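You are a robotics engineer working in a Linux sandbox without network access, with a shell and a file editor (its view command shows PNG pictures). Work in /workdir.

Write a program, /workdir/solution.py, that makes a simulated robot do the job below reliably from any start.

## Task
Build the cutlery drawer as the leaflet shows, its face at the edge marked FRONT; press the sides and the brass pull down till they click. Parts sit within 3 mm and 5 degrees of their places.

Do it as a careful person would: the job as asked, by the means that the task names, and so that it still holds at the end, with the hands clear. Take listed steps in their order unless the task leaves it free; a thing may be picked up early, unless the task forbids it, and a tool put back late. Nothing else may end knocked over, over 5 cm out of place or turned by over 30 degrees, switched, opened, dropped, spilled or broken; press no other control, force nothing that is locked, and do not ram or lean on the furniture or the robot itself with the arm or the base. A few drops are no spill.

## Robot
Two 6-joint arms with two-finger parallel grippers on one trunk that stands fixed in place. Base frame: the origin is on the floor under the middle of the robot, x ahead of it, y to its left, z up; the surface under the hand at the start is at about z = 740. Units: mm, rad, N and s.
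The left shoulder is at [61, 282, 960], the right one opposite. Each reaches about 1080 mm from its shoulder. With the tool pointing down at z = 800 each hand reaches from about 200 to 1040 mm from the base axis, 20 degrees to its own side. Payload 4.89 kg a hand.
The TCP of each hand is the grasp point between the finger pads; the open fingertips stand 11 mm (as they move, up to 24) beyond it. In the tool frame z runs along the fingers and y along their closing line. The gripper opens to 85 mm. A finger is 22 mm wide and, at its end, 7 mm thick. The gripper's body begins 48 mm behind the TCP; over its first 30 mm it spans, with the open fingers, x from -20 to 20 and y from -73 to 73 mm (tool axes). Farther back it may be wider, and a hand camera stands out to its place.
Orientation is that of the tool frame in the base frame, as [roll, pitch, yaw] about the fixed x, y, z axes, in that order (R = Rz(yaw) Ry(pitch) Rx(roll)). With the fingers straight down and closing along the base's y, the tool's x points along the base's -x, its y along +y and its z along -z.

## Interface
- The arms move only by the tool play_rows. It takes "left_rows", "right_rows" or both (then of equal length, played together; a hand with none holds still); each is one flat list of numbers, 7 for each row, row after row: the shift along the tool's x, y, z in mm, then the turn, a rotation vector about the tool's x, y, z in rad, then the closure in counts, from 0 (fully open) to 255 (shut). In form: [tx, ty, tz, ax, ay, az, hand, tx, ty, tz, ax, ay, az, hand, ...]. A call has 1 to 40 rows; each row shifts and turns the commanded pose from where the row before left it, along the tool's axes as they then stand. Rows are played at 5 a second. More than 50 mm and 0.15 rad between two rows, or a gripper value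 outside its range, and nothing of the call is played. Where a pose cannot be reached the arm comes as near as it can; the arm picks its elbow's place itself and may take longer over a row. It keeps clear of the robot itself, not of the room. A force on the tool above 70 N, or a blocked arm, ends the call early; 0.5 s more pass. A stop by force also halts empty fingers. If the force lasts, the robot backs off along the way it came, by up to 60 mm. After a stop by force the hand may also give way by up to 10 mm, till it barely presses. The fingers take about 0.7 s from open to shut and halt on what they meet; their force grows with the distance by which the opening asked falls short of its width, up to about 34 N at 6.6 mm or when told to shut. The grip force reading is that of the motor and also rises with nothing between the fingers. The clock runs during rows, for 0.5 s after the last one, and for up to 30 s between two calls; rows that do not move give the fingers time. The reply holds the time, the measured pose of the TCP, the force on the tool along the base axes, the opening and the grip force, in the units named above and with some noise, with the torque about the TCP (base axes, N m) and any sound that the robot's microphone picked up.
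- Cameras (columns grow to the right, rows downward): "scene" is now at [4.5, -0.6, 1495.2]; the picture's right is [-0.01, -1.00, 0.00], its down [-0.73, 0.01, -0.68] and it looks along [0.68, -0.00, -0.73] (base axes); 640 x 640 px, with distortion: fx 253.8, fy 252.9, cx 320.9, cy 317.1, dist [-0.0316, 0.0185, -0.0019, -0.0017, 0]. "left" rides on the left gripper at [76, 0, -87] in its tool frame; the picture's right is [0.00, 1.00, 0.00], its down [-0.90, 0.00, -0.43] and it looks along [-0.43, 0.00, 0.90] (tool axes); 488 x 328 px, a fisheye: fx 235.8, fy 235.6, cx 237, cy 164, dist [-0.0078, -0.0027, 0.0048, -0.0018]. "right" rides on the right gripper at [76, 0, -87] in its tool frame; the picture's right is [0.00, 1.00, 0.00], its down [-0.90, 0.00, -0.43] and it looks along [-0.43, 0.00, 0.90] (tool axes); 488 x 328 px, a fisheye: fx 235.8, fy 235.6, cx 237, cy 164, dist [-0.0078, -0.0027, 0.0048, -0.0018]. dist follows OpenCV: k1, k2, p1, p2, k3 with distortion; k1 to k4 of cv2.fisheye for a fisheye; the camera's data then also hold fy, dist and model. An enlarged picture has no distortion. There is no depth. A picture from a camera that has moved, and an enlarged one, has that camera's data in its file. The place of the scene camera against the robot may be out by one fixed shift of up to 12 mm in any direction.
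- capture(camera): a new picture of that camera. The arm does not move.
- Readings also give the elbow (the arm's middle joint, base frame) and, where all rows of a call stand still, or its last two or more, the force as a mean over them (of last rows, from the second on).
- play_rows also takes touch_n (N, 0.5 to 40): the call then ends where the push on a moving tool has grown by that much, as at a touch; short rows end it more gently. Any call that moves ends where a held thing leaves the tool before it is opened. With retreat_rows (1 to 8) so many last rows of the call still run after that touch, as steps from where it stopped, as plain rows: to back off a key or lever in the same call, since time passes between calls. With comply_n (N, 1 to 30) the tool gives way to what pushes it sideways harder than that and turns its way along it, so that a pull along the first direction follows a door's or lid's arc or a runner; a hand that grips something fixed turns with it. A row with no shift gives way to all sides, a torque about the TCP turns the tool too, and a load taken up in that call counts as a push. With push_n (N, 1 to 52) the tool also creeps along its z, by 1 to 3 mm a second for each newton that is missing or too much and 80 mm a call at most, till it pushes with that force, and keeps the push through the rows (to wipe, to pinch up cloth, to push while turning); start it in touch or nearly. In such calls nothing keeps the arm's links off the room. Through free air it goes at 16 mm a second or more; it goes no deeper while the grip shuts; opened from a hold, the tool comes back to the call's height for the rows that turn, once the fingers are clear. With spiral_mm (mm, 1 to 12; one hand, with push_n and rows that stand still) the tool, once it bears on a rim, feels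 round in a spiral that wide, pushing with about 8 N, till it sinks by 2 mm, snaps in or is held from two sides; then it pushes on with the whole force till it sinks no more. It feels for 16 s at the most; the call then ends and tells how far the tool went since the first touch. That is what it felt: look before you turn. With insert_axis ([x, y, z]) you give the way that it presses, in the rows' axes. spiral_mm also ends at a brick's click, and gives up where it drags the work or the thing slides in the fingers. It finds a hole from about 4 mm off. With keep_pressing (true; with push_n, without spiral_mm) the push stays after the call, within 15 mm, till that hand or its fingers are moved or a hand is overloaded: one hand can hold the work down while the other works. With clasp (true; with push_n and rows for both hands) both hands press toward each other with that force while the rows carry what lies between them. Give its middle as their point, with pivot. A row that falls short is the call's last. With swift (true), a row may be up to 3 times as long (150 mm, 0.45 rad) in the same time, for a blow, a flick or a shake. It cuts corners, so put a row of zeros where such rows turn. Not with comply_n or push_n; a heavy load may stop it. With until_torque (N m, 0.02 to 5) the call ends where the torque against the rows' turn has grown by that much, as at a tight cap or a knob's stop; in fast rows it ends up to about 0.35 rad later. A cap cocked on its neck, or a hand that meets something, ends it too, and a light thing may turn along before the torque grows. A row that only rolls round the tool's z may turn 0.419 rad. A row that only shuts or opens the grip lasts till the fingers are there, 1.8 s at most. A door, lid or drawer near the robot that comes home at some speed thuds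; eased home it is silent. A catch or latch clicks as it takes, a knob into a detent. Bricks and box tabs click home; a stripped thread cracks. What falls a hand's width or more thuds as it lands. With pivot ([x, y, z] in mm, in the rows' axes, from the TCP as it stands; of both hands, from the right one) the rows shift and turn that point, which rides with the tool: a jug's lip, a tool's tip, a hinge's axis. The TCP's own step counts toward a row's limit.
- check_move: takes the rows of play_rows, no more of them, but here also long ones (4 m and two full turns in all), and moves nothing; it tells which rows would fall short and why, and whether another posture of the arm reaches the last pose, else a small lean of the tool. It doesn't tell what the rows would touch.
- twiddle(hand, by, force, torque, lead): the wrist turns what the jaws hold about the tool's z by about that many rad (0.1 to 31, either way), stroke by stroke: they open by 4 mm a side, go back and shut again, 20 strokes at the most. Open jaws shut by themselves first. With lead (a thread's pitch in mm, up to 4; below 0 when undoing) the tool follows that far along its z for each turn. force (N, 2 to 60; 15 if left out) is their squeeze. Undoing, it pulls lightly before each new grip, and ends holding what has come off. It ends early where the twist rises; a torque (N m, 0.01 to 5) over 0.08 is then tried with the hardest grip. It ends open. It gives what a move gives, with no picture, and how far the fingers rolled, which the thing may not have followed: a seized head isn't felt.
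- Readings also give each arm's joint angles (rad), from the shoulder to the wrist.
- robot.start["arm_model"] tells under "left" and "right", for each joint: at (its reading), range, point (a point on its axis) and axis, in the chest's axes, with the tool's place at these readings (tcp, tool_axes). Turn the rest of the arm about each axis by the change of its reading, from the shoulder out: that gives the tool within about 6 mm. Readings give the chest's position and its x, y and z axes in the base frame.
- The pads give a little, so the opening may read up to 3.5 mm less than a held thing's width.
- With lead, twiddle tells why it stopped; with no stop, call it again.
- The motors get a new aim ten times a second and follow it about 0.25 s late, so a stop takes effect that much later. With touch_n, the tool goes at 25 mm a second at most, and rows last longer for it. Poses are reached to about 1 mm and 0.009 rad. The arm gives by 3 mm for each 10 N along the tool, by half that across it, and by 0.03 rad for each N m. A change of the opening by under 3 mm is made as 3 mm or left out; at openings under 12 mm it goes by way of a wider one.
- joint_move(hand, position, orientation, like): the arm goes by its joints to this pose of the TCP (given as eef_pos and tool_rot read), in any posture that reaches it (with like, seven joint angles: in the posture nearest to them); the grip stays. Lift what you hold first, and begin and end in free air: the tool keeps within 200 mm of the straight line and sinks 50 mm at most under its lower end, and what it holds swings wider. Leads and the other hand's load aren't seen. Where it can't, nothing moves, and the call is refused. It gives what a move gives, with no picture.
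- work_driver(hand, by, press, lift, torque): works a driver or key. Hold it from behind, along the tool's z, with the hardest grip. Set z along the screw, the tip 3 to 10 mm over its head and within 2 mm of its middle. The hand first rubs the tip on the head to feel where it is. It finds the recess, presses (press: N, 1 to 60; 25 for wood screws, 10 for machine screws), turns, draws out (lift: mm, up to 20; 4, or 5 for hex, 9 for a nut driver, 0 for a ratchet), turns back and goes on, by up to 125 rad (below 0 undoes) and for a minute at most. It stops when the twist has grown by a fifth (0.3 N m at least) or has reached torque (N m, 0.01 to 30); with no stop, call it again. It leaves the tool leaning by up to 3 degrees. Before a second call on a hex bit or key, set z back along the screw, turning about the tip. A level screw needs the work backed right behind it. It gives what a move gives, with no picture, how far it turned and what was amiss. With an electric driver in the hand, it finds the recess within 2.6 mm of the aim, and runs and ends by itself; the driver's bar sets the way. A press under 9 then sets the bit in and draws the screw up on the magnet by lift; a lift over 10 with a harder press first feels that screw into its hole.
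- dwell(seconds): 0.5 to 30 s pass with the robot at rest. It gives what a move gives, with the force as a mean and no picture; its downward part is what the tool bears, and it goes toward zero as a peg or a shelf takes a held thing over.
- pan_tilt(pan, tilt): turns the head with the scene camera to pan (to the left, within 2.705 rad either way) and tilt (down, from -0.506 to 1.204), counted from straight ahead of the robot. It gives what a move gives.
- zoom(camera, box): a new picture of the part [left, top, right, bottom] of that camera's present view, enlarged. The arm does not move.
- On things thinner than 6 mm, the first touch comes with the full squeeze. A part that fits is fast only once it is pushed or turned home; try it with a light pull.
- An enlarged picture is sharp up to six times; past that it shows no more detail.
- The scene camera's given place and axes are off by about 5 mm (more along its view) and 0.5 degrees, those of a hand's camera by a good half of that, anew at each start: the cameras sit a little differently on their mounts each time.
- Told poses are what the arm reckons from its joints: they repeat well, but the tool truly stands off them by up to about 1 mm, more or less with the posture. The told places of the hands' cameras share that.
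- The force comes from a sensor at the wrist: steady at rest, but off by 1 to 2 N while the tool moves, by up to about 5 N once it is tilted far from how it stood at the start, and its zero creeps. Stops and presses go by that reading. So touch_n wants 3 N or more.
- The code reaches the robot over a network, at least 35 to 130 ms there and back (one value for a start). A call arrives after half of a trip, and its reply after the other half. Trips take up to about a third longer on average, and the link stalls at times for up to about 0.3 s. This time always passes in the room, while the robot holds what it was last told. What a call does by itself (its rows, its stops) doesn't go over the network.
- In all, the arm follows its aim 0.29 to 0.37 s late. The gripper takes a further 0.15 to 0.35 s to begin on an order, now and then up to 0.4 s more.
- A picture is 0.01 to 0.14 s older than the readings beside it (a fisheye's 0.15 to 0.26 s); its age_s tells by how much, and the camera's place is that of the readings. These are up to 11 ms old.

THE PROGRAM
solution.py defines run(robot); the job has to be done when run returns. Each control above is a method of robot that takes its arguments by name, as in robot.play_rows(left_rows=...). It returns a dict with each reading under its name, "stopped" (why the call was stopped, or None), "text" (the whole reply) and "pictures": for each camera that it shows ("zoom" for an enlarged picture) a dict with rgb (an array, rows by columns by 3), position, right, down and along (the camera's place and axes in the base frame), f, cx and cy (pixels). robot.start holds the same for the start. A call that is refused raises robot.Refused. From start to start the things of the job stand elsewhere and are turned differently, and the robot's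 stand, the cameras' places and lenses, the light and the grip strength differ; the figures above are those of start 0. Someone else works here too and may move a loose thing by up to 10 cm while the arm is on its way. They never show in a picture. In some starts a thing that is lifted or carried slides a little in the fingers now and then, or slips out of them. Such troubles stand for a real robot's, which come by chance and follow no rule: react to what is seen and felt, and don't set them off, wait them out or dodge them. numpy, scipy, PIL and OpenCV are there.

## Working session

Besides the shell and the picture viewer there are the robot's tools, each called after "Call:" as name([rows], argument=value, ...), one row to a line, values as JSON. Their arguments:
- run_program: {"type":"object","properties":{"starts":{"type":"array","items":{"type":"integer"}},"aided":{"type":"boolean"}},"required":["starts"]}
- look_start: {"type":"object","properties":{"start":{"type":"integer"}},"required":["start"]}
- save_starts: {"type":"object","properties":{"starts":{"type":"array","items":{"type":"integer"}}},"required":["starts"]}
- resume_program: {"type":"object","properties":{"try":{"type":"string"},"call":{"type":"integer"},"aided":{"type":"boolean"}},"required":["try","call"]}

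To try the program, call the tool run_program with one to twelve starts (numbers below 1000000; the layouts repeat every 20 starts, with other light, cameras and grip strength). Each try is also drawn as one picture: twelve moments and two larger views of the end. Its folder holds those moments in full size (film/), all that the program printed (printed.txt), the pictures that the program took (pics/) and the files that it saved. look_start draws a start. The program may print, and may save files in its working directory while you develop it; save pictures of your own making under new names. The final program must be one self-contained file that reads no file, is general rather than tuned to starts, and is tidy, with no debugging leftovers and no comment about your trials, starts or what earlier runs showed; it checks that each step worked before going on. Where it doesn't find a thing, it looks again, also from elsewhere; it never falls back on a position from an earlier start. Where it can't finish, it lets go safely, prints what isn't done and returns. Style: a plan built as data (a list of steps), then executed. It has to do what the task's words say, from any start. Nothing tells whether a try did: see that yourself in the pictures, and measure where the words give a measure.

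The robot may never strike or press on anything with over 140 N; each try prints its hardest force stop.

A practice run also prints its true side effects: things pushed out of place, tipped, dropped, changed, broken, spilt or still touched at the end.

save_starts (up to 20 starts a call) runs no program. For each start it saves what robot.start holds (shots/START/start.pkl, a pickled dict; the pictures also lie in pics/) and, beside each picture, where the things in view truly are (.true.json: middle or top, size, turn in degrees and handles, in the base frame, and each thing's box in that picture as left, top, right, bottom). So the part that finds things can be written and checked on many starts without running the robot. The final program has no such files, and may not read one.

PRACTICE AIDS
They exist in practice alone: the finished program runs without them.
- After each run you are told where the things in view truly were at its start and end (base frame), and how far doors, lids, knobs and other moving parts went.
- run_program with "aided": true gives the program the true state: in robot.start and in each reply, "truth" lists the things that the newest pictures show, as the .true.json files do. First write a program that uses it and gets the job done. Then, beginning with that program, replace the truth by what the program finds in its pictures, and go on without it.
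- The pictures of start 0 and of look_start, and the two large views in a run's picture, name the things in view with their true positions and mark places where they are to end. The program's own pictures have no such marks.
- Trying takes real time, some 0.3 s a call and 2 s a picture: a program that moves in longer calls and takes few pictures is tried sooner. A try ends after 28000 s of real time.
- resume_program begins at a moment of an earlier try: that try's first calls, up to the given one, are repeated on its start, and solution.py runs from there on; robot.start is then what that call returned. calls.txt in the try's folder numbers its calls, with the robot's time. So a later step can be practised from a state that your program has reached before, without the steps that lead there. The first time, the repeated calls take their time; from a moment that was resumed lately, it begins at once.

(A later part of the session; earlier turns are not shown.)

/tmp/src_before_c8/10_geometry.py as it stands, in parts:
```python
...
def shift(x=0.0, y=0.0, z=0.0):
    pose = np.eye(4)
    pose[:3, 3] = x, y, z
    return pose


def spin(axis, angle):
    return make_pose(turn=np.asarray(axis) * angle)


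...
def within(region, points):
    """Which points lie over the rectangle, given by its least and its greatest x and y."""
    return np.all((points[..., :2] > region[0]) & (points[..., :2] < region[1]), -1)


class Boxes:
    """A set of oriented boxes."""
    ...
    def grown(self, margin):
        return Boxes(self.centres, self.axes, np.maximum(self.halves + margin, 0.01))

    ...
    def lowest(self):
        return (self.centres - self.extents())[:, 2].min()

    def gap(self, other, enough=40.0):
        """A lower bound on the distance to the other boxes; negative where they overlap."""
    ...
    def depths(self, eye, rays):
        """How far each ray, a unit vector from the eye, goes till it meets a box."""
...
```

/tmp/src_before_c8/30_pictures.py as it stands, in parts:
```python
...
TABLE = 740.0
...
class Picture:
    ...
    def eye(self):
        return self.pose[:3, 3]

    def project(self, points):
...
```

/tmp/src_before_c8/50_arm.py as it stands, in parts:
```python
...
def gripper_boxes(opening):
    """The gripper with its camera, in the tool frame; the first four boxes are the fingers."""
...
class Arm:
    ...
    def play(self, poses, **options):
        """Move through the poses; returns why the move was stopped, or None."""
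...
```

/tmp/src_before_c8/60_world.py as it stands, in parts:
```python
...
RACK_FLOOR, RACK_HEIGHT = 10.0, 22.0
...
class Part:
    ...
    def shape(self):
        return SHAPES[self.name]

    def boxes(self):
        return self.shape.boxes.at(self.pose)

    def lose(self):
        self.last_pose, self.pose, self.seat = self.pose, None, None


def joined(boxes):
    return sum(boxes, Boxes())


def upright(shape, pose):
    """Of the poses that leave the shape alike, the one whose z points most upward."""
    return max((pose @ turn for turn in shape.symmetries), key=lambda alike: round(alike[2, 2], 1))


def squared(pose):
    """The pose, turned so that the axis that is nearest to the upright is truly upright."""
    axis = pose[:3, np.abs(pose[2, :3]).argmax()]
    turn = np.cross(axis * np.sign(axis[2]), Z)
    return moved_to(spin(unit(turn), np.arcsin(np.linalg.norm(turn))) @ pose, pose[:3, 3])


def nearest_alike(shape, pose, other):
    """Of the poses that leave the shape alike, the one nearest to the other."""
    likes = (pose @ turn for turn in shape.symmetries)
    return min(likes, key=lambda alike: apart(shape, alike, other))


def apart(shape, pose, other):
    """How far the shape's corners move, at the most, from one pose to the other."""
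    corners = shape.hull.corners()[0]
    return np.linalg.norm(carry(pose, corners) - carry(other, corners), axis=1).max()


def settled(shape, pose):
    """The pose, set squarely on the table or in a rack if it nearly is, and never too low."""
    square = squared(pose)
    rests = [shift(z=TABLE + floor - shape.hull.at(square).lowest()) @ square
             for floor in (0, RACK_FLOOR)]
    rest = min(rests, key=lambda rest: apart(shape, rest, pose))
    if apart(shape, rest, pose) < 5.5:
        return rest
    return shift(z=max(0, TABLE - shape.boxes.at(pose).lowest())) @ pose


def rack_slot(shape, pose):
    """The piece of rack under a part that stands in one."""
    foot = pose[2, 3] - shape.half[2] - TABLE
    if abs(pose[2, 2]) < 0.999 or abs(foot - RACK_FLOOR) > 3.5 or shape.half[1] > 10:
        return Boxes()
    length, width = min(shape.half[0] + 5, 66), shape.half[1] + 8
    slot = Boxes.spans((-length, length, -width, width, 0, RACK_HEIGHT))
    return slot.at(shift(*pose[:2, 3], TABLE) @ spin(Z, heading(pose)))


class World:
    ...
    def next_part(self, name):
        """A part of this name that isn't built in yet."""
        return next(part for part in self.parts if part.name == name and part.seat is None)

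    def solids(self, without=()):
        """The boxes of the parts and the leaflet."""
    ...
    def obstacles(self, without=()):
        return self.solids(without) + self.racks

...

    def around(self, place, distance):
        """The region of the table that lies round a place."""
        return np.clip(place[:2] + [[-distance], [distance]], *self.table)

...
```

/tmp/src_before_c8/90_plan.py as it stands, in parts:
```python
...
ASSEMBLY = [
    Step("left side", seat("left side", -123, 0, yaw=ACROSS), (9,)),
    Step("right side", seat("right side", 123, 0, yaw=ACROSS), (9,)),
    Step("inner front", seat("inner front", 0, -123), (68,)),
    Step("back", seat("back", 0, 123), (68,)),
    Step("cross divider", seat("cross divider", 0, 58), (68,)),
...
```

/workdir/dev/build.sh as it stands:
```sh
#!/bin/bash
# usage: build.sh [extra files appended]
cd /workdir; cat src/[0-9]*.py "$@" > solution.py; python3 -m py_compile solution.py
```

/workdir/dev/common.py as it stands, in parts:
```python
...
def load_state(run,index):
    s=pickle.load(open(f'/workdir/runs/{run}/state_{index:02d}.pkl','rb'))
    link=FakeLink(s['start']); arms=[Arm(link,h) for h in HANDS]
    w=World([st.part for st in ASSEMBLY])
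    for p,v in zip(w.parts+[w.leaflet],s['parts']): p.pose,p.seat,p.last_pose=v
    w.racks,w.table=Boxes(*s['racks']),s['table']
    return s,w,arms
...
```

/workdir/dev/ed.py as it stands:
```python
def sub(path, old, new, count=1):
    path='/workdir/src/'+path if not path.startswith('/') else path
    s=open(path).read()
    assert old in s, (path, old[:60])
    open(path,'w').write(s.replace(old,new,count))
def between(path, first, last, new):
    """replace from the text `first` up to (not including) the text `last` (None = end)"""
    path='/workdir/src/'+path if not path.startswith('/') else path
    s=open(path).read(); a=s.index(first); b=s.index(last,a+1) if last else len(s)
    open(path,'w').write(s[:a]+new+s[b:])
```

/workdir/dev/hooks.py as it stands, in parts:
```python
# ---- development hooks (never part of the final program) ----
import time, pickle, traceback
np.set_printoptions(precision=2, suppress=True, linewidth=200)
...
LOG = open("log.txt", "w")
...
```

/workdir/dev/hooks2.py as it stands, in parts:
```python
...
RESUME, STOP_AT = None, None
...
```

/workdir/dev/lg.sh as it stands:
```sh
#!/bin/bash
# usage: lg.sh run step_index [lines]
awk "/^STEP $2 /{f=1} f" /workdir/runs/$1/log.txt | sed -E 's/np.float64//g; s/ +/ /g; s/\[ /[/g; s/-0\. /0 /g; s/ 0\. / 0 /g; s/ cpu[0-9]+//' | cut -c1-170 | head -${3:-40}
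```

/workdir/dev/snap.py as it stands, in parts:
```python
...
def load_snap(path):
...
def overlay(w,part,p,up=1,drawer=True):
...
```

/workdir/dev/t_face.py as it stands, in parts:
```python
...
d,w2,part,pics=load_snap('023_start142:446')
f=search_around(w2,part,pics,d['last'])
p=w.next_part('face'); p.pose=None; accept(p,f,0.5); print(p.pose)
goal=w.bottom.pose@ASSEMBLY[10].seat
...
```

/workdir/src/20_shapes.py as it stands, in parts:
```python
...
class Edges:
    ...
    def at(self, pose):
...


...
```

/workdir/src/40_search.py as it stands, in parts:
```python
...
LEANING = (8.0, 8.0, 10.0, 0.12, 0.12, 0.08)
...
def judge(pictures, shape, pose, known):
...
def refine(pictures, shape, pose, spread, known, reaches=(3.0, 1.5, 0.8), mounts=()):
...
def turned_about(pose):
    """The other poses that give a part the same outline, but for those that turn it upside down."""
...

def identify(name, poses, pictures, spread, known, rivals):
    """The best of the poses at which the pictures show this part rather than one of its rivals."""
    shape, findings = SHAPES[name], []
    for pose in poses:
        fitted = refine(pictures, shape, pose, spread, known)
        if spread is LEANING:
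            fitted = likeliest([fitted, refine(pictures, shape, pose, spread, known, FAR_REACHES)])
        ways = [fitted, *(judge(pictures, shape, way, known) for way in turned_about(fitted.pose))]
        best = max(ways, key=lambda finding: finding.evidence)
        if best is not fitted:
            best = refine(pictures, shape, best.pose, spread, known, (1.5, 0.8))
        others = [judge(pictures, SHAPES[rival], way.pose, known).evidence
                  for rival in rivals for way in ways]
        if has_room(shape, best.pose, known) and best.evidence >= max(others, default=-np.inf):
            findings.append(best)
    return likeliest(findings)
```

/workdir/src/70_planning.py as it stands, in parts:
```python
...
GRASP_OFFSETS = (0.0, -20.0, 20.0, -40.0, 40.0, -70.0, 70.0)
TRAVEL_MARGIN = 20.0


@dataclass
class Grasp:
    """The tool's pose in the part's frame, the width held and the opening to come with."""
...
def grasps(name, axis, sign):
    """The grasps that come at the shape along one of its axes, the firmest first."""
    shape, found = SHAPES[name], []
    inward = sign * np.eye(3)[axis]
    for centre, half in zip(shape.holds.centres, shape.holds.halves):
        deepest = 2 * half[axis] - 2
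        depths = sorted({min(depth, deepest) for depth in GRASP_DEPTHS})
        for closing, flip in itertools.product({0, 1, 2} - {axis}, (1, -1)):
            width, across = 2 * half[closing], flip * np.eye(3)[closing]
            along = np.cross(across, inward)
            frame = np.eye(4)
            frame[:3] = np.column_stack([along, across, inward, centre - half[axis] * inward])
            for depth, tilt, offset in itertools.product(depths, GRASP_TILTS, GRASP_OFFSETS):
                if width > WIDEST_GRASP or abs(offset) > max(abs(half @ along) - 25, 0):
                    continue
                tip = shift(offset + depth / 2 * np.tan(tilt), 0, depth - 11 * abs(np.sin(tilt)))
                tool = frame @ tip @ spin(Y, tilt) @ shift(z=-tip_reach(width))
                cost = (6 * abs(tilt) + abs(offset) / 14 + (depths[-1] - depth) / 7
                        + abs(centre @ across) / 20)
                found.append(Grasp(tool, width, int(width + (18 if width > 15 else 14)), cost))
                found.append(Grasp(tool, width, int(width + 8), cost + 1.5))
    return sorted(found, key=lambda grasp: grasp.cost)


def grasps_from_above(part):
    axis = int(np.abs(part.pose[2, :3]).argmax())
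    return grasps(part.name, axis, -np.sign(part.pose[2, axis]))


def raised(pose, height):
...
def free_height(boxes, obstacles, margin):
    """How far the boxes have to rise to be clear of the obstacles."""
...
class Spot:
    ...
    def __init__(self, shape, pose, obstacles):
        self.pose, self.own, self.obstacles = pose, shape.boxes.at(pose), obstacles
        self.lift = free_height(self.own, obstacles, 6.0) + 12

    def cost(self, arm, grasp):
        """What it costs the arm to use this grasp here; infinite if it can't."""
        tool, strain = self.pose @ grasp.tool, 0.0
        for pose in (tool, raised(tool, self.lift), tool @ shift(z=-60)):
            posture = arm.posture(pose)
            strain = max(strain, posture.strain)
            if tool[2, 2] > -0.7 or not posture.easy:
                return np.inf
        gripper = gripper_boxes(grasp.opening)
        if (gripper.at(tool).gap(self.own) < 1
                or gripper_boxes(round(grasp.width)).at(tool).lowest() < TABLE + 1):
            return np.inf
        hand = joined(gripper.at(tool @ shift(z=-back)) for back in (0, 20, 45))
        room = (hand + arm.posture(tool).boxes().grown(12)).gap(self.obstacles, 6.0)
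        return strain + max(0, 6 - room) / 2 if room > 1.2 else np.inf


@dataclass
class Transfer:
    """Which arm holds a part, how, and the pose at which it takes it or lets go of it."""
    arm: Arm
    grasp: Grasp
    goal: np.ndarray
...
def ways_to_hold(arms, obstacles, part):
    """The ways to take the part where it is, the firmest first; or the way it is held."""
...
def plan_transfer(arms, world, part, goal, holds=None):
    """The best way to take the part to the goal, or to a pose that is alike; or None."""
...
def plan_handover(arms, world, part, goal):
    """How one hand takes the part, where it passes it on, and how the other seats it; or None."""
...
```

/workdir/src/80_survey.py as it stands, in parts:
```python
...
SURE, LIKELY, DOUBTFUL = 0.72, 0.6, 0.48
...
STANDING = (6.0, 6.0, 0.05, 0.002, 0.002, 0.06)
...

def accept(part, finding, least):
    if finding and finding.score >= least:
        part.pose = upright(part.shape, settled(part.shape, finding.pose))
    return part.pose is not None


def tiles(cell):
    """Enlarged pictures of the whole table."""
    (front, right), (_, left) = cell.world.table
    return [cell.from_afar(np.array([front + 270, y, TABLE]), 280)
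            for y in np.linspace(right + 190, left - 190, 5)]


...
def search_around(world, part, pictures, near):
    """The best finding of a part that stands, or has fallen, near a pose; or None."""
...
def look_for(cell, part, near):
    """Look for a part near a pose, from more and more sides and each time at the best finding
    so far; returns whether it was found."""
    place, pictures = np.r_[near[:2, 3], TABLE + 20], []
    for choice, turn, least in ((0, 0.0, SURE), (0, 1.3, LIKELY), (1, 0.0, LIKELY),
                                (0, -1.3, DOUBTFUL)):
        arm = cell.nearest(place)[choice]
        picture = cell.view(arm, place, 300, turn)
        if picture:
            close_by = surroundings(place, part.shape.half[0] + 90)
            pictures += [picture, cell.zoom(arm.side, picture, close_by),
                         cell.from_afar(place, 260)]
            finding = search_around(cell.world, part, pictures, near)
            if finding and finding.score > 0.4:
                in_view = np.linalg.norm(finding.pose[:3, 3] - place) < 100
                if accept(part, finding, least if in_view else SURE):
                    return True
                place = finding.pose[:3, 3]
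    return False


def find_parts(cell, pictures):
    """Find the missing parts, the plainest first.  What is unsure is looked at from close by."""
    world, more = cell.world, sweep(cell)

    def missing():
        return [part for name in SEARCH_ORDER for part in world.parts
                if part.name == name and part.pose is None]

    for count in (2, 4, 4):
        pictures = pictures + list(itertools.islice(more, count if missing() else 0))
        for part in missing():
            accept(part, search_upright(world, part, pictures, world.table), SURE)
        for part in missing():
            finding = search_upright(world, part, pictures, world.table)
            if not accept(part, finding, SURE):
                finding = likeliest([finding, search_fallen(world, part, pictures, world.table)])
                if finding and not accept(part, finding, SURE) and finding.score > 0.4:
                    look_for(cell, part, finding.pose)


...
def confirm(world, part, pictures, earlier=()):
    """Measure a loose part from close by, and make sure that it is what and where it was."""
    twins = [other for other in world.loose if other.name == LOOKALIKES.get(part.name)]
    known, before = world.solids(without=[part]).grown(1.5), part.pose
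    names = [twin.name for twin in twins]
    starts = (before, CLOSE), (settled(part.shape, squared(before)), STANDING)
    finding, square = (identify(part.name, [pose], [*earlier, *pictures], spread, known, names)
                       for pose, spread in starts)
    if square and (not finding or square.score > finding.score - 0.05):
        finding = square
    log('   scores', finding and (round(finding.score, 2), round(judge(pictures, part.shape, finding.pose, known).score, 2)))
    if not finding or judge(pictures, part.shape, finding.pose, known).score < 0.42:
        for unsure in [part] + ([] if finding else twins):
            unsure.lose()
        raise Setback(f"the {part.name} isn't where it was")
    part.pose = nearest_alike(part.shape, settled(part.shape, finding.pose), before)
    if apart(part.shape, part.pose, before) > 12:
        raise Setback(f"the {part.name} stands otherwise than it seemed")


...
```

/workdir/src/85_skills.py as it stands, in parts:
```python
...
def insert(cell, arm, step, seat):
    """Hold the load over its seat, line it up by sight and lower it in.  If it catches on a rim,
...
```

```bash
cd /workdir && export OMP_NUM_THREADS=1 OPENBLAS_NUM_THREADS=1 && cp -r src /tmp/src_before_c9 && python3 - <<'E'
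import sys,re; sys.path.insert(0,'dev')
from ed import *
between('60_world.py','def settled(shape, pose):','def rack_slot','')
sub('60_world.py','''    def around(self, place, distance):''','''    def settled(self, shape, pose):
        """The pose, set squarely on the table or in a rack if it nearly is, and never too low."""
        square, corners = squared(pose), shape.boxes.at(pose).corners()
        rests = [shift(z=TABLE + floor - shape.hull.at(square).lowest()) @ square
                 for floor in (0, RACK_FLOOR)]
        rest = min(rests, key=lambda rest: apart(shape, rest, pose))
        if apart(shape, rest, pose) < 5.5:
            return rest
        return shift(z=np.max(TABLE - corners[within(self.table, corners), 2], initial=0)) @ pose

    def accept(self, part, finding, least):
        """Note a finding that scores well enough; returns whether the part's pose is known."""
        if finding and finding.score >= least:
            part.pose = upright(part.shape, self.settled(part.shape, finding.pose))
        return part.pose is not None

    def around(self, place, distance):''')
between('80_survey.py','def accept(part, finding, least):','def tiles(cell)','')
sub('80_survey.py','if accept(part, finding, least if in_view else SURE):','if cell.world.accept(part, finding, least if in_view else SURE):')
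sub('80_survey.py','            accept(part, search_upright','            world.accept(part, search_upright')
sub('80_survey.py','if not accept(part, finding, SURE):','if not world.accept(part, finding, SURE):')
sub('80_survey.py','if finding and not accept(part, finding, SURE) and','if finding and not world.accept(part, finding, SURE) and')
sub('80_survey.py','(settled(part.shape, squared(before)), STANDING)','(world.settled(part.shape, squared(before)), STANDING)')
sub('80_survey.py','nearest_alike(part.shape, settled(part.shape','nearest_alike(part.shape, world.settled(part.shape')
sub('70_planning.py','''                cost = (6 * abs(tilt) + abs(offset) / 14 + (depths[-1] - depth) / 7
                        + abs(centre @ across) / 20)''','''                cost = (6 * abs(tilt) + abs(offset + centre @ along) / 14
                        + abs(centre @ across) / 20 + (depths[-1] - depth) / 7)''')
sub('70_planning.py','''    axis = int(np.abs(part.pose[2, :3]).argmax())
    return grasps(part.name, axis, -np.sign(part.pose[2, axis]))
''','''    """The grasps along those of the part's axes that slope enough, the firmest first."""
    found = (grasps(part.name, axis, -np.sign(slope))
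             for axis, slope in enumerate(part.pose[2, :3]) if abs(slope) > LEAST_SLOPE)
    return sorted(sum(found, []), key=lambda grasp: grasp.cost)
''')
sub('70_planning.py','TRAVEL_MARGIN = 20.0\n','LEAST_SLOPE, GOOD_SLOPE = 0.3, 0.7\nTRAVEL_MARGIN = 20.0\n')
between('70_planning.py','        self.lift = free_height','@dataclass\nclass Transfer','''        self.lift = free_height(self.own, obstacles, 6.0) + 12
        self.least_slope = GOOD_SLOPE if np.abs(pose[2, :3]).max() > 0.97 else LEAST_SLOPE

    def cost(self, arm, grasp):
        """What it costs the arm to use this grasp here; infinite if it can't."""
        tool, strain = self.pose @ grasp.tool, 0.0
        slope = -tool[2, 2]
        for pose in (tool, raised(tool, self.lift), tool @ shift(z=-60)):
            posture = arm.posture(pose)
            strain = max(strain, posture.strain)
            if slope < self.least_slope or not posture.easy:
                return np.inf
        gripper, links = gripper_boxes(grasp.opening), arm.posture(tool).boxes().grown(12)
        fingers = (gripper + gripper_boxes(round(grasp.width))).at(tool)
        if gripper.at(tool).gap(self.own) < 1 or (fingers + links).lowest() < TABLE + 1:
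            return np.inf
        hand = joined(gripper.at(tool @ shift(z=-back)) for back in (0, 20, 45))
        room = (hand + links).gap(self.obstacles, 6.0)
        if room < 1.2:
            return np.inf
        return strain + max(0, 6 - room) / 2 + 25 * max(0, GOOD_SLOPE - slope)


''')
E
sed -i 's/accept(p,f,0.5)/w.accept(p,f,0.5)/' dev/t_face.py; sed -i "/^t=time.time(); print('park'/d" dev/t_face.py; python3 dev/t_face.py
cat > dev/t_face2.py <<'E'
exec(open('/workdir/dev/snap.py').read())
s,w,arms=load_state('023_start142',12)
p=w.next_part('face'); goal=w.bottom.pose@ASSEMBLY[10].seat
print(w.table, w.bottom.pose[:3,3])
ang=np.arctan2(23,57)
for name,roll in (('hooks down',-np.pi/2+ang),('hooks up',np.pi/2)):
  for x,y in ((560,-450),(700,-520),(560,420),(680,480),(870,-50)):
    out=''
    for yaw in np.arange(8)*np.pi/4:
        P=shift(x,y,0)@spin(Z,yaw)@spin(X,roll); P=raised(P,TABLE-p.shape.boxes.at(P).lowest()); p.pose=P
        ob=w.obstacles(without=[p]); w.racks=Boxes()
        if p.boxes().gap(ob)<0: out+=' -'; continue
        r='T' if plan_transfer(arms,w,p,goal) else 'H' if plan_handover(arms,w,p,goal) else 'h' if any(ways_to_hold(arms,ob,p)) else '.'
        out+=' '+r
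    print(name,x,y,out,flush=True)
E
python3 dev/t_face2.py
```

```text
[[   0.86   -0.16   -0.48  562.41]
 [  -0.48    0.01   -0.88 -376.9 ]
 [   0.14    0.99   -0.07  763.02]
 [   0.      0.      0.      1.  ]]
408
left 20.0 38 6.7 [-105.     35.39   20.5 ] [ 0. -1.  0.]
left 20.0 38 6.7 [-105.     35.39   20.5 ] [ 0. -1.  0.]
right 20.0 38 6.7 [105.    35.39  20.5 ] [ 0. -1.  0.]
right 20.0 38 6.7 [105.    35.39  20.5 ] [ 0. -1.  0.]
left 20.0 38 7.3 [-105.     39.39   20.5 ] [ 0. -1.  0.]
left 20.0 38 7.3 [-105.     39.39   20.5 ] [ 0. -1.  0.]
transfer None 0.3737165927886963
1.7830860614776611
left 20.0 [-105.     35.39   20.5 ] [ 0. -1.  0.] [1. 0. 0.]
right 19.0 [ 0.    0.   57.92] [ 0.  0. -1.] [0. 1. 0.]
[[  0.77   0.04   0.63 592.  ]
 [  0.56   0.42  -0.71   0.  ]
 [ -0.3    0.9    0.3  880.  ]
 [  0.     0.     0.     1.  ]]
704 0
[[ 502. -750.]
 [1200.  530.]] [ 631.01 -106.21  745.99]
hooks down 560 -450  - T H T T T T T
hooks down 700 -520  T . T T T T . T
hooks down 560 420  T T . T T T T T
hooks down 680 480  T H . T T T . T
hooks down 870 -50  - - - - - - - -
hooks up 560 -450  H H H H H H H H
hooks up 700 -520  H H H H H H H H
hooks up 560 420  H H H H H H H H
hooks up 680 480  H H H H H H H H
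hooks up 870 -50  - - - - - - - -
```

```bash
cd /workdir && cat > dev/x_a.py <<'E'
RESUME=('023_start142',12); STOP_AT=13
_p3=persist
def persist(cell,action,*a):
    for arm in cell.arms: arm.aim=arm.pose; arm.closure=-1; arm.closure=0 if arm.opening>80 else arm.closure
    for arm in cell.arms:
        if arm.closure<0: arm.closure=0; arm.play([arm.aim])
    cell.world.next_part('face').lose()
    return _p3(cell,action,*a)
E
bash dev/build.sh dev/hooks.py dev/hooks2.py dev/x_a.py; sed -n '440,448p' runs/023_start142/calls.txt | cut -c1-120
```

```text
440 681.8 s play_rows
441 684.6 s play_rows
442 686.4 s play_rows
443 688.1 s play_rows
444 688.3 s capture
445 688.4 s zoom
446 688.4 s zoom
447 697.5 s play_rows
448 697.6 s capture
```

Call:
resume_program(try="023_start142", call=446)

```text
start 142: the program ran to its end; ended at 843 s after 74 calls; force stops 0; side effects: none; picture: runs/024_start142/film.png
truly, at the start (base frame, mm): drawer bottom middle [630.0, -107.0, 746.0], turned -8.0 degrees; inner front middle [675.0, -445.0, 784.0], turned -90.0 degrees; drawer back middle [720.0, -445.0, 784.0], turned -90.0 degrees; cross divider middle [546.0, -435.0, 762.0], turned 107.0 degrees; long divider middle [765.0, 160.0, 772.0], turned 0.0 degrees; long divider middle [765.0, 198.0, 772.0], turned 0.0 degrees; long divider middle [765.0, 236.0, 772.0], turned 0.0 degrees; short divider middle [719.0, 274.0, 772.0], turned 0.0 degrees; short divider middle [811.0, 274.0, 772.0], turned 0.0 degrees; drawer face middle [782.0, -445.0, 797.0], turned -90.0 degrees; top till middle [1009.0, -401.0, 751.0], turned -19.0 degrees; left drawer side middle [765.0, 119.0, 779.0], turned -90.0 degrees; right drawer side middle [765.0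, 75.0, 779.0], turned -90.0 degrees; edge pull middle [863.0, -85.0, 748.0], turned -108.0 degrees
truly, at the end (base frame, mm): drawer bottom middle [632.0, -106.0, 746.0], turned -8.0 degrees; inner front middle [614.0, -228.0, 786.0], turned -8.0 degrees; drawer back middle [650.0, 15.0, 786.0], turned -9.0 degrees; cross divider middle [640.0, -49.0, 774.0], turned -8.0 degrees; long divider middle [570.0, -130.0, 774.0], turned -98.0 degrees; long divider middle [685.0, -147.0, 774.0], turned -98.0 degrees; long divider middle [627.0, -139.0, 774.0], turned -98.0 degrees; short divider middle [607.0, -11.0, 774.0], turned -98.0 degrees; short divider middle [683.0, -23.0, 774.0], turned -99.0 degrees; drawer face middle [612.0, -239.0, 790.0], turned -8.0 degrees; top till middle [1009.0, -401.0, 751.0], turned -19.0 degrees; left drawer side middle [510.0, -88.0, 781.0], turned -8.0 degrees; right drawer side middle [754.0, -124.0, 781.0], turned -8.0 degrees; edge pull middle [863.0, -85.0, 748.0], turned -108.0 degrees
```

```bash
cd /workdir && bash dev/lg.sh 024_start142 12 70; ls runs | tail -3
```

```text
STEP 12 #429 face
[690s #429] build_in face
[690s #429] find face
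[690s #429] look_for face 
 found [((0.05), -198), ((0.21), -51), ((0.77), 208)]
 at [562.44 -376.68 767.53] up [-0.1 -0.99 -0.09] err None
[692s #433] park face
[692s #433] park face
SETBACK no hand can take the face to its seat
[692s #433] get_clear
[692s #433] build_in face
[692s #433] find face
[692s #433] look_for face 
 found [None, ((0.18), -106), ((0.74), 241)]
 at [560.81 -376.5 764.93] up [-0.14 -0.99 -0.06] err None
[704s #437] park face
[704s #437] park face
SETBACK no hand can take the face to its seat
[704s #437] get_clear
[704s #437] get_clear
[717s #440] build_in face
 drawer 0.65
[722s #443] find face
[722s #443] look_for face 
 found [None, ((0.15), -90), ((0.68), 247)]
 at [562.54 -377.06 763.15] up [0.15 0.99 -0.09] err None
 found [None, ((0.16), -234), ((0.68), 517)]
 at [562.44 -377.14 763.18] up [0.14 0.99 -0.09] err None
[733s #452] park face
[733s #452] hand_over face 
[733s #452] pick face
 scores ((0.84), (0.84))
 confirm [1. 0.9 0.3 -22.7 1.7 -8. ] err None
 scores ((0.82), (0.77))
 confirm [0.1 -0.5 0 -3.1 1.2 2.9] err None
 part 0.70 [-0.2 -0.2 -1.2 3.2 0.5 -0.2] err None
 scores ((0.73), (0.73))
 confirm [0.6 -1.2 0.9 4.3 8.3 -8. ] err None
 scores ((0.68), (0.59))
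 confirm [-0.3 0 -0.2 3. -7.2 0.2] err None
[808s #480] pick face
transfer right 0.47142473248544114
[808s #480] insert right face 
 drawer 0.67
 part 0.77 [-0.3 1.7 0.5 -0.3 4. -0.6] err None drawer [0.2 0.2 -0.1] err None
 drawer 0.66
 part 0.67 [-0.1 0 -0.2 -0.3 -0.5 -0.4] err None drawer [0.6 0.6 0.2] err None
 reach [0.1 0.8 0.2 -1. -0.2 2.6]
 rim 77 force [0. -0.4 0.4] [0.04, -0.02, -0.01] None
 reach [0.4 0.1 -0.5 -1. -0.2 2.6]
 rim 20 force [0.2 0 0.2] [-0.03, 0.01, 0.0] None
 short -0.1 (0, 0)
[842s #499] secure face face
[842s #499] inspect face 
 drawer 0.66
 part 0.77 [-0.6 0.1 -0.2 12.2 -0.1 -1.1] err None drawer [-0.1 -1.4 -0.7] err None
 off [-0.4 0.4 -0.2 12.2 -0.1 -0.8]
end 843 502 cpu 59.113642389
023_start154
023_start159
024_start142
```

```bash
cd /workdir && export OMP_NUM_THREADS=1 OPENBLAS_NUM_THREADS=1 && cat > dev/t_face3.py <<'E'
exec(open('/workdir/dev/snap.py').read())
T=np.eye(4); T[:3]=[[0.86,-0.16,-0.48,562.41],[-0.48,0.01,-0.88,-376.9],[0.14,0.99,-0.07,763.02]]
T[:3,:3]=Rotation.from_matrix(T[:3,:3]).as_matrix()
rows=[]
for a in ('024_start142:433','024_start142:437','023_start142:446'):
    d,w,part,pics=load_snap(a); known=w.solids(without=[part]).grown(1.5)
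    f=refine(pics,part.shape,T,LEANING,known)
    print(a,'true',round(f.score,2),round(f.merit),round(f.evidence,1),f.pose[:3,3],f.pose[2,:3])
    for way in turned_about(f.pose):
        g=judge(pics,part.shape,way,known); h=refine(pics,part.shape,way,LEANING,known)
        print('    ',round(g.score,2),round(g.merit),round(g.evidence,1),'|',round(h.score,2),round(h.merit),round(h.evidence,1),h.pose[:3,3],h.pose[2,:3])
    g=search_around(w,part,pics,d['last']); print('  found',round(g.score,2),round(g.merit),round(g.evidence,1),g.pose[:3,3],g.pose[2,:3])
    part.pose=f.pose; rows.append(overlay(w,part,pics[1],600/pics[1].rgb.shape[0],drawer=False)[:600,:600])
cv2.imwrite('/workdir/pics/v.png',np.hstack(rows)[...,::-1])
E
python3 dev/t_face3.py
```

```text
024_start142:433 true 0.63 178 -1.8 [ 563.12 -376.76  763.44] [ 0.14  0.99 -0.11]
     0.6 130 -24.1 | 0.66 155 -23.2 [ 562.57 -376.67  766.95] [ 0.11 -0.99  0.09]
     0.49 92 -76.0 | 0.53 118 -74.1 [ 562.57 -376.67  766.95] [-0.11  0.99  0.09]
     0.69 172 -2.8 | 0.77 208 0.8 [ 562.49 -376.67  767.34] [-0.1  -0.99 -0.09]
  found 0.77 208 1.4 [ 562.44 -376.68  767.53] [-0.1  -0.99 -0.09]
024_start142:437 true 0.66 234 22.7 [ 563.   -376.89  762.57] [ 0.14  0.99 -0.09]
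     0.6 158 -20.0 | 0.61 164 -20.0 [ 562.92 -376.9   762.63] [ 0.14 -0.99  0.09]
     0.5 118 -74.7 | 0.51 124 -74.2 [ 562.92 -376.9   762.63] [-0.14  0.99  0.09]
     0.72 224 9.1 | 0.73 231 9.5 [ 562.92 -376.88  762.66] [-0.14 -0.99 -0.09]
  found 0.74 241 19.0 [ 560.81 -376.5   764.93] [-0.14 -0.99 -0.06]
023_start142:446 true 0.76 337 18.2 [ 562.41 -376.9   763.02] [ 0.14  0.99 -0.07]
     0.73 257 -22.4 | 0.73 257 -22.3 [ 562.4  -376.9   763.07] [ 0.14 -0.99  0.07]
     0.61 216 -78.0 | 0.62 216 -77.7 [ 562.4  -376.9   763.07] [-0.14  0.99  0.07]
     0.86 335 17.1 | 0.86 336 17.8 [ 562.4  -376.87  763.13] [-0.14 -0.99 -0.07]
  found 0.76 337 18.6 [ 562.41 -376.9   763.02] [ 0.14  0.99 -0.07]
```

View /workdir/pics/v.png

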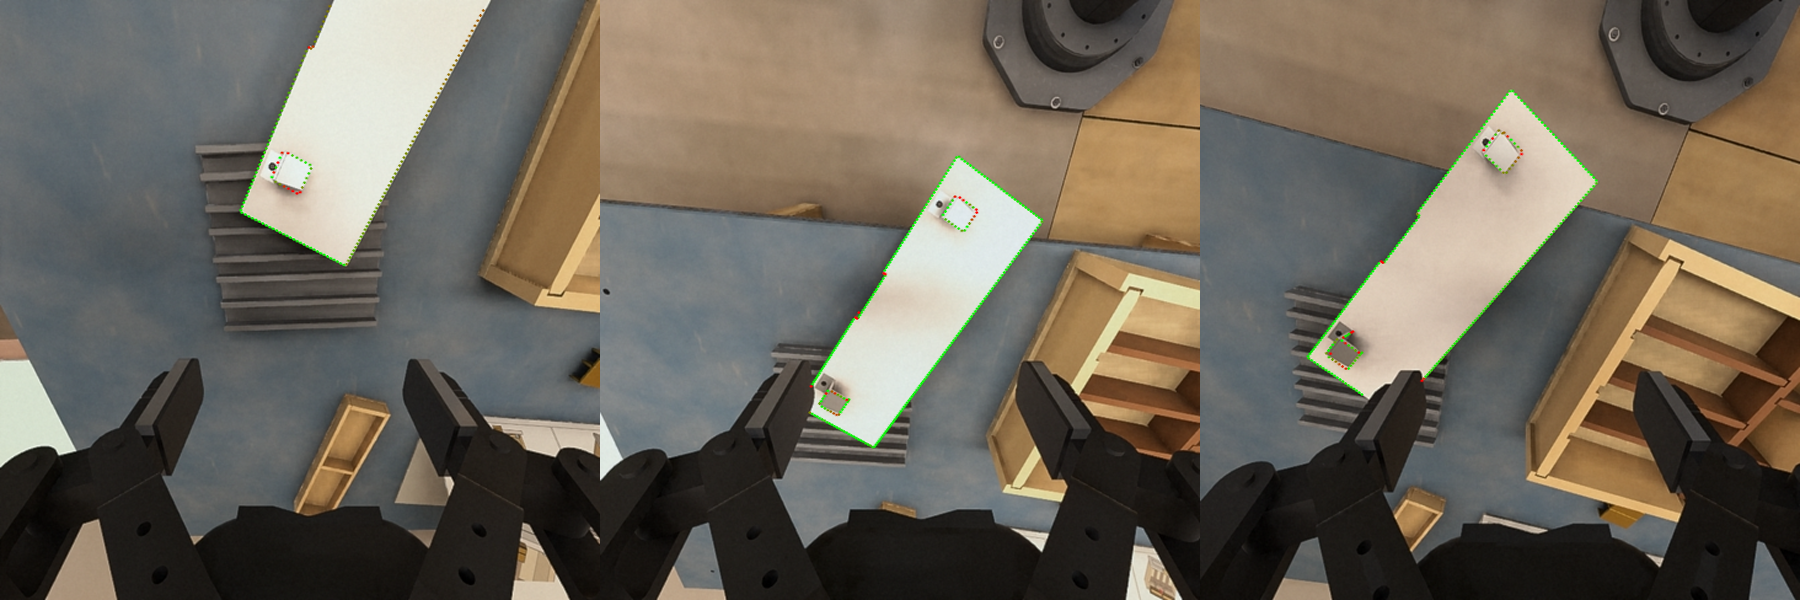

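```bash
cd /workdir && export OMP_NUM_THREADS=1 OPENBLAS_NUM_THREADS=1 && python3 - <<'E'
import sys,re; sys.path.insert(0,'dev')
from ed import *
sub('40_search.py','''        best = max(ways, key=lambda finding: finding.evidence)
''','''        best = max(ways, key=lambda way: way.evidence - 2 * depth_in_table(shape, way.pose))
''')
sub('40_search.py','''def identify(name''','''def depth_in_table(shape, pose):
    return max(0, TABLE - shape.boxes.at(pose).lowest())


def identify(name''')
E
python3 dev/t_face3.py | grep found; cat dev/t_find2.py dev/cmp_find.py; bash dev/lg.sh 023_start159 13 150 | grep -v pressing
```

```text
  found 0.67 200 -16.2 [ 562.46 -376.66  767.55] [ 0.1   0.99 -0.09]
  found 0.65 231 16.2 [ 560.89 -376.53  764.7 ] [ 0.14  0.99 -0.07]
  found 0.76 337 18.6 [ 562.41 -376.9   763.02] [ 0.14  0.99 -0.07]
# regression: search_around on all find-snaps
exec(open('/workdir/dev/snap.py').read())
out={}
fs=[f for f in sorted(glob.glob('/workdir/runs/*/snap_*_find.pkl'))]
fs=[f for f in fs if not (('start120' in f and int(f.split('_')[-2])>125) or ('start133' in f and int(f.split('_')[-2])>720))]
for f in fs[int(sys.argv[2])::2]:
    d,w,part,pics=load_snap(f); t=time.time()
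    if d.get('last') is None: continue
    r=search_around(w,part,pics,d['last'])
    out[f[14:]]=(part.name,r and r.score,r and r.pose,time.time()-t)
pickle.dump(out,open(f'/tmp/find_{sys.argv[1]}_{sys.argv[2]}.pkl','wb'))
exec(open('/workdir/dev/common.py').read())
L=lambda t:{**pickle.load(open(f'/tmp/find_{t}_0.pkl','rb')),**pickle.load(open(f'/tmp/find_{t}_1.pkl','rb'))}
A,B=L(sys.argv[1]),L(sys.argv[2]); print(len(A),np.mean([v[3] for v in A.values()]),np.mean([v[3] for v in B.values()]))
for k in sorted(A):
    a,b=A[k],B[k]
    if a[2] is None or b[2] is None:
        if (a[2] is None)!=(b[2] is None): print(k,a[:2],b[:2])
        continue
    S=SHAPES[a[0]]; dist=apart(S,nearest_alike(S,a[2],b[2]),b[2])
    if dist>3 or abs(a[1]-b[1])>0.05: print(k[:-9],a[0],'%.2f %.2f'%(a[1],b[1]),round(dist),a[2][:3,3].round(0),a[2][2,:3].round(1),b[2][:3,3].round(0),b[2][2,:3].round(1))
STEP 13 #447 pull
[744s #447] build_in pull
[744s #447] park pull
[744s #447] pick pull
 scores ((0.75), (0.75))
 confirm [1.7 2. 0 0. 0 -1.6] err None
 scores ((0.75), (0.73))
 confirm [0 -0.1 0 0 0 0.9] err None
[768s #461] set_down left 
 part 0.77 [1.2 0.2 0.3 -14.4 0 0 ] err None
[776s #469] pick pull
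 scores ((0.76), (0.76))
 confirm [0.3 0.3 0 0 0 -0.8] err None
 scores ((0.8), (0.8))
 confirm [-0.1 0 0 0 0 1.8] err None
transfer left 1.8621761296754462
[795s #480] insert left pull 
 drawer 0.62
 part 0.78 [-2.7 0.1 -0.2 0 -18.3 0 ] err None drawer [-0.7 0.5 0.1] err None
 drawer 0.62
 part 0.79 [0.4 -0.1 0.1 0 0.8 -0.1] err None drawer [0.6 -0.2 -0.1] err None
 reach [0.4 -0.1 -0.8 1.7 2.5 3.4]
 rim 16 force [-0.7 -0.7 0 ] [0.09, -0.11, 0.0] None
 short 2.4 (0, 0)
[818s #495] secure pull pull
[818s #495] press pull 
 pressed [0.5 -1.5 -1. ] [-0.9 11.7 51.3] excess -1.4
[834s #506] press pull 
 pressed [0.5 -1.6 -1.2] [1.4 11.3 51.1] excess -1.4
[847s #515] press left side 
 pressed [-0.3 0.2 -0.2] [-1.1 0.9 50.1] excess 0.3
[862s #525] press left side 
 pressed [-0.2 0.2 -0.4] [-1.5 1.9 53.3] excess 0.1
[877s #535] press left side 
 pressed [-0.5 0.1 -0.9] [-0.7 0.8 52.2] excess -0.4
[892s #545] press right side 
 pressed [-0.3 0.1 -0.2] [-2.3 2.1 50.1] excess 0.7
[906s #554] press right side 
 pressed [-0.2 0.2 -0.4] [-4. 1.6 53.6] excess 0.2
[918s #562] press right side 
 pressed [-0.1 0.1 -0.3] [-1.3 1.3 54.6] excess 0.2
[932s #571] inspect pull 
 drawer 0.62
 part 0.65 [1.1 -1.3 0.7 51.9 4. 2.9] err None drawer [-1.7 1. -2.1] err None
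 off [0.8 -1.2 0.7 51.9 4. 2.5]
SETBACK the pull doesn't go home
[936s #577] get_clear
[936s #577] build_in pull
[936s #577] secure pull pull
[936s #577] press pull 
 pressed [0.1 -1.2 -1.4] [-0.2 11.9 51. ] excess -1.1
[953s #587] press pull 
 pressed [0.2 -1.3 -1.4] [-0.7 13.9 51.1] excess -1.0
[965s #596] press left side 
 pressed [-0.2 0 -0.1] [-1. 0.2 53.2] excess 0.6
[981s #606] press left side 
 pressed [-0.1 0 -0.4] [-1.4 0.4 51. ] excess 0.2
[994s #615] press left side 
```

```bash
cd /workdir && bash dev/lg.sh 023_start159 13 600 | grep -v -E "pressing|press (left|right) side|pressed.*excess (0|-0\.[0-4])" | sed -n '36,100p'; for f in runs/02[123]*/log.txt; do echo -n "$(dirname $f | cut -c6-) "; awk '/^STEP 13/{f=1} /^STEP 14/{f=0} f&&/short/{printf "short %s ",$2} f&&/heard (snap|click)/{printf "SNAP "} f&&/\] press pull/{printf "P "} f&&/ off /{print; exit}' $f | tr -s ' ' | tr '\n' ' '; echo; done
```

```text
[936s #577] build_in pull
[936s #577] secure pull pull
[936s #577] press pull 
 pressed [0.1 -1.2 -1.4] [-0.2 11.9 51. ] excess -1.1
[953s #587] press pull 
 pressed [0.2 -1.3 -1.4] [-0.7 13.9 51.1] excess -1.0
[1048s #650] inspect pull 
 drawer 0.62
 part 0.66 [1.3 -1.2 0.7 60.7 -0.2 2.8] err None drawer [-1.1 1.5 -0.7] err None
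 off [1. -1.2 0.8 60.7 -0.2 2.5]
[1052s #656] pick pull
 scores ((0.73), (0.73))
 confirm [1.4 -0.7 0 -60.6 0.3 4.9] err None
 scores ((0.75), (0.75))
 confirm [0.2 0 0 0.1 0 -2.6] err None
transfer right 0.002283488645082815
[1074s #669] insert right pull 
 drawer 0.55
 part 0.70 [0. -0.4 -0.7 0 -86.3 0 ] err None drawer [0.9 -1.2 0.9] err None
 drawer 0.56
 part 0.69 [-0.2 -0.1 -0.3 0 1.5 0 ] err None drawer [0.3 -0.1 -0.2] err None
 reach [0.4 -0.1 0.4 0.1 2.9 -3.9]
 rim 16 force [0. 0.7 0.8] [0.13, 0.0, 0.0] None
 short 1.0 (0, 0)
[1093s #685] secure pull pull
[1093s #685] press pull 
 pressed [-0.1 -1.8 -1.3] [-0.4 12.6 52.6] excess -1.6
[1110s #697] press pull 
 pressed [0. -1.8 -1.1] [-0.6 12.4 51.5] excess -1.8
 pressed [-0.2 -0.2 -0.2] [-2.6 -2.1 53.5] excess -1.0
 pressed [-0.4 -0.2 -0.5] [-2. -1.6 51.8] excess -1.6
 pressed [-0.2 -0.1 -0.3] [-3.3 -1.1 50.1] excess -1.1
 pressed [-0.2 -0.2 -0.3] [-3.1 -1.5 51. ] excess -0.9
 pressed [-0.2 0 -0.4] [-2.8 -1.9 52.2] excess -1.1
 pressed [-0.1 -0.2 -0.4] [-4.2 -0.6 54.1] excess -0.9
[1213s #765] inspect pull 
 drawer 0.61
 part 0.67 [2.1 -0.6 0 18.3 -46.3 -2.5] err None drawer [-1.5 1.7 0.1] err None
 off [2.1 -0.7 -0.1 18.3 -46.3 -2.8]
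SETBACK the pull doesn't go home
[1219s #772] get_clear
[1219s #772] get_clear
[1227s #774] build_in pull
 drawer 0.62
[1231s #776] find pull
[1231s #776] look_for pull 
 found [((0.73), 195), ((0.23), -33), ((0.73), 196)]
 at [684.34 152.48 832.16] up [0.06 0.02 1. ] err None
[1239s #781] secure pull pull
[1239s #781] press pull 
 pressed [0.1 -1.3 -0.7] [-0.3 11.5 50.2] excess -2.2
[1260s #791] press pull 
 pressed [-0.1 -1.5 -1. ] [-2.4 13.7 51.9] excess -2.3
[1357s #856] inspect pull 
 drawer 0.62
 part 0.66 [1.3 -1.4 0.8 60.4 -2. 4.3] err None drawer [-1.2 1.2 -2.7] err None
 off [1.1 -1.4 0.9 60.4 -2. 3.9]
[1362s #862] pick pull
 scores ((0.74), (0.74))
 confirm [1.7 -0.8 0 -60.3 2.3 6.1] err None
 scores ((0.75), (0.74))
 confirm [0.1 0.1 0 0 -0.1 -4.2] err None
transfer right 0.0020587872241975723
[1386s #877] insert right pull 
 drawer 0.55
021_start100 
021_start101 short 0.1 P SNAP off [ -0.3 -0.2 -0.4 -14. 14.1 -8.4] 
021_start102 short 0.7 P SNAP off [ 0. -1. -1.1 8.2 -12.5 -2.7] 
021_start103 short 0.4 P SNAP off [-0.2 -0.4 -1.2 4.5 13. 1.4] 
021_start104 short 0.0 P SNAP off [-0.4 -0.7 -1.1 -1.3 -0.9 -3.1] 
021_start106 short 2.0 P SNAP off [ 0.3 -0.8 -1.2 5.9 3.9 -1.6] 
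021_start107 short 1.6 P SNAP off [ 0.2 -1.1 -0.1 -13. 8.1 1.4] 
021_start110 short 0.8 P SNAP off [ 0.4 -0.5 0.1 27.6 -8. 2.3] 
021_start113 
021_start114 short 0.4 P SNAP off [-0.2 -0.5 -0.6 -8.4 -2.7 -2.6] 
021_start117 short 12.3 short 1.4 P SNAP off [ 0.7 -0.2 -0.6 -6.9 3.9 2.6] 
021_start119 short 0.5 P SNAP off [ 0.3 -0.4 -0.7 3.9 31.3 -0.2] 
022_start120 
022_start125 short 0.5 P SNAP off [ 0.1 -0.7 -1.1 -3.1 -5.1 -3.9] 
022_start126 short 0.9 P SNAP off [ 0.1 -0.5 -0.7 13.6 -4.5 -3.2] 
022_start128 short 1.1 P SNAP off [ 0. -0.2 -0.4 -5.5 15.6 -0.7] 
022_start129 short 12.4 short 1.0 P SNAP off [ 0.5 -0.4 -0.5 -12.6 1. 0.9] 
022_start131 
022_start132 short -0.2 P SNAP off [-0.5 -1.1 -1.7 -4.1 27.7 -5.4] 
022_start133 
022_start135 
022_start136 
022_start137 short 0.5 P SNAP off [-0.3 -0.9 -0.4 31.5 20.3 -3.2] 
022_start138 short 1.2 P SNAP off [-0.5 -0.8 0.3 5.8 6. -0.5] 
023_start120 short 0.7 P SNAP off [-0. -0.8 -0.5 2. -2.2 -1.4] 
023_start131 short 1.0 P SNAP off [ 0.2 -0.6 -0.7 -5.4 0.8 -3.9] 
023_start133 short 1.0 P SNAP off [ 0.2 -1. -1.1 0.2 1.1 -5.9] 
023_start135 short 0.4 P SNAP off [ 0.3 -0.2 -0.6 14.9 -4.3 -0.6] 
023_start136 short 0.8 P SNAP off [-0.3 -0.9 -1.4 -4.8 -3.5 -1.1] 
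023_start141 short 1.1 P SNAP off [-0.6 -0.5 -0.6 -3.4 -8.8 -2.5] 
023_start142 
023_start144 short 0.7 P SNAP off [-0.6 -0.6 -1.3 -4.7 7.3 -1.4] 
023_start147 
023_start150 short 1.2 P SNAP off [ 0.1 -0.4 -0.4 -4. 1.1 5.8] 
023_start154 short -0.1 P SNAP off [-0. -0.7 -1. -6.7 3.3 -3.7] 
023_start159 short 2.4 P P off [ 0.8 -1.2 0.7 51.9 4. 2.5] 
```

```bash
cd /workdir && bash dev/lg.sh 023_start159 13 900 | grep -v -E "pressing|press (left|right) side" | awk '/1386s #877/{f=1} f' | head -24; bash dev/lg.sh 023_start159 13 900 | awk '/#877/{f=1} f' | grep -B12 -A2 "heard" | head -30; ls runs/023_start159 | grep -E "snap_(57|65|77|86|9)"; cat dev/t_m3.py
```

```text
[1386s #877] insert right pull 
 drawer 0.55
 part 0.75 [0.1 0.3 -2.2 0 -61.8 0 ] err None drawer [1.1 -1.1 1.1] err None
 drawer 0.56
 part 0.72 [-0.7 -0.1 -0.4 0 6. 0 ] err None drawer [-0.3 -0.1 0.1] err None
 reach [0.4 0.1 -0.1 1.5 -1. -2.8]
 rim 16 force [-0.6 -0.8 0.5] [0.13, -0.08, 0.05] None
 short 1.4 (0, 0)
[1406s #894] secure pull pull
[1406s #894] press pull 
 pressed [0.1 -1.6 -1.2] [0.6 10.3 50.6] excess -2.4
[1422s #905] press pull 
 call 912 play_rows | | heard snap
 pressed [-0.1 -1.7 -1.9] [-0.9 11. 39.8] excess -3.8
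[1434s #913] inspect pull 
 drawer 0.59
 part 0.73 [-0.8 -1.9 -1.4 -3.5 1.4 -0.9] err None drawer [0 1.1 -0.4] err None
 off [-1.1 -1.3 -1.4 -3.5 1.4 -1.2]
STEP 14 #917 till
[1435s #917] build_in till
[1435s #917] pick till
 scores ((0.91), (0.91))
 confirm [1.1 0.7 0 0. 0 0.3] err None
 scores ((0.91), (0.86))
 pressing [0. -0.6 -0.7] [-0.38 -3.55 -15. ] [-2.7 5.2 23.7] wanted [0.44 10.02 42.53]
 pressing [0.2 -0.7 -0.9] [-1.15 -4.8 -19.89] [-2.4 5.8 32.4] wanted [0.52 12.01 51. ]
 pressing [0.2 -1.3 -1. ] [-1.93 -6.46 -24.69] [-0.7 9.6 41. ] wanted [0.57 13.06 55.48]
 pressing [0.1 -1.6 -1. ] [-2.27 -7.31 -28.49] [1. 10.4 45.6] wanted [0.57 13.06 55.48]
 pressing [0.1 -1.6 -1.2] [-2.14 -7.97 -31.09] [0.6 10.3 50.6] wanted [0.57 13.06 55.48]
 pressed [0.1 -1.6 -1.2] [0.6 10.3 50.6] excess -2.4
[1422s #905] press pull 
 pressing [0. 0 0.] [0. 0 0.] [-0.4 -0.2 1.4] wanted [0.23 5.32 20.73]
 pressing [0.1 -0.3 -0.4] [-0.2 -1.4 -5. ] [-1. 0.7 9.3] wanted [0.32 7.29 28.38]
 pressing [0.1 -1.1 -0.6] [-0.58 -3.06 -10. ] [-0.4 4.1 17.9] wanted [0.41 9.43 36.71]
 pressing [0.1 -1. -0.8] [-0.79 -4.46 -14.9 ] [-1.3 4.8 24.7] wanted [0.48 11.12 43.29]
 pressing [0. -1.6 -0.9] [-1.26 -6.09 -19.7 ] [0.4 8.6 33.3] wanted [0.58 13.26 51.62]
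 call 912 play_rows | | heard snap
 pressing [-0.1 -1.7 -1.9] [-1.31 -7.32 -24.5 ] [-0.9 11. 39.8] wanted [0.62 14.18 55.2 ]
 pressed [-0.1 -1.7 -1.9] [-0.9 11. 39.8] excess -3.8
snap_577_measure.pkl
snap_656_measure.pkl
snap_772_measure.pkl
snap_862_measure.pkl
snap_917_measure.pkl
snap_921_confirm.pkl
snap_923_confirm.pkl
snap_931_measure.pkl
snap_934_measure.pkl
snap_944_measure.pkl
# replay a held measure with the current code, and draw it
exec(open('/workdir/dev/snap.py').read())
ARMS=true_world(20)[1]
ims=[]
for spec in sys.argv[1:]:
    d,w,part,pics=load_snap(spec)
    tool=d['tools'][HANDS.index(pics[0].cam)]
    m=Estimate(pics[0].mount.pose,HAND_DRIFT); g=len(gripper_boxes(20))
    for p in pics:
        if p.cam!='scene': p.mount=m
        B=p.arms; p.arms=joined(B[k*(g+6):k*(g+6)+g]+ARMS[k].posture(d['tools'][k]).boxes(JOINT_CAPS) for k in (0,1))
    pivot = tool @ shift(z=6) @ spin(Y, np.arctan2(tool[2, 0], tool[2, 2]))
    near=np.linalg.norm(part.pose[:2,3]-w.bottom.pose[:2,3])<200
    dr=measure_drawer(w,pics,[pics[-1].mount]) if near else []
    b=part.pose
    sc=measure_part(w,part,pics,pivot,HELD,SLIDES,dr)
    print(spec,part.name,round(sc,2),(difference(part.pose,b)*K6).round(1),[round(judge([p],part.shape,part.pose,w.solids(without=[part])).score,2) for p in pics])
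    ims+=[cv2.resize(overlay(w,part,p,2,near),(640,640) if p.cam=='scene' else (952,640)) for p in (pics[0],pics[-1])]
rows=[np.hstack(ims[i:i+2]) for i in range(0,len(ims),2)]
cv2.imwrite('/workdir/pics/v.png',np.vstack(rows)[...,::-1])
```

```bash
cd /workdir && export OMP_NUM_THREADS=1 OPENBLAS_NUM_THREADS=1 && cat > dev/t_v6.py <<'E'
exec(open('/workdir/dev/snap.py').read())
ims=[]
for a in sys.argv[1:]:
    d,w,part,pics=load_snap(a)
    p=pics[1] if pics[1].cam!='scene' else pics[0]
    px=p.project(part.shape.hull.at(part.pose).grown(10).corners()[0]); lo=np.maximum(px.min(0),0).astype(int); hi=px.max(0).astype(int)
    im=np.ascontiguousarray(p.rgb)[lo[1]:hi[1],lo[0]:hi[0]]
    ims.append(cv2.resize(im,(int(im.shape[1]*450/im.shape[0]),450),interpolation=cv2.INTER_CUBIC))
cv2.imwrite('/workdir/pics/v.png',np.hstack(ims)[...,::-1])
E
python3 dev/t_v6.py 023_start159:577 023_start159:772 023_start159:917
```

```text
(no output)
```

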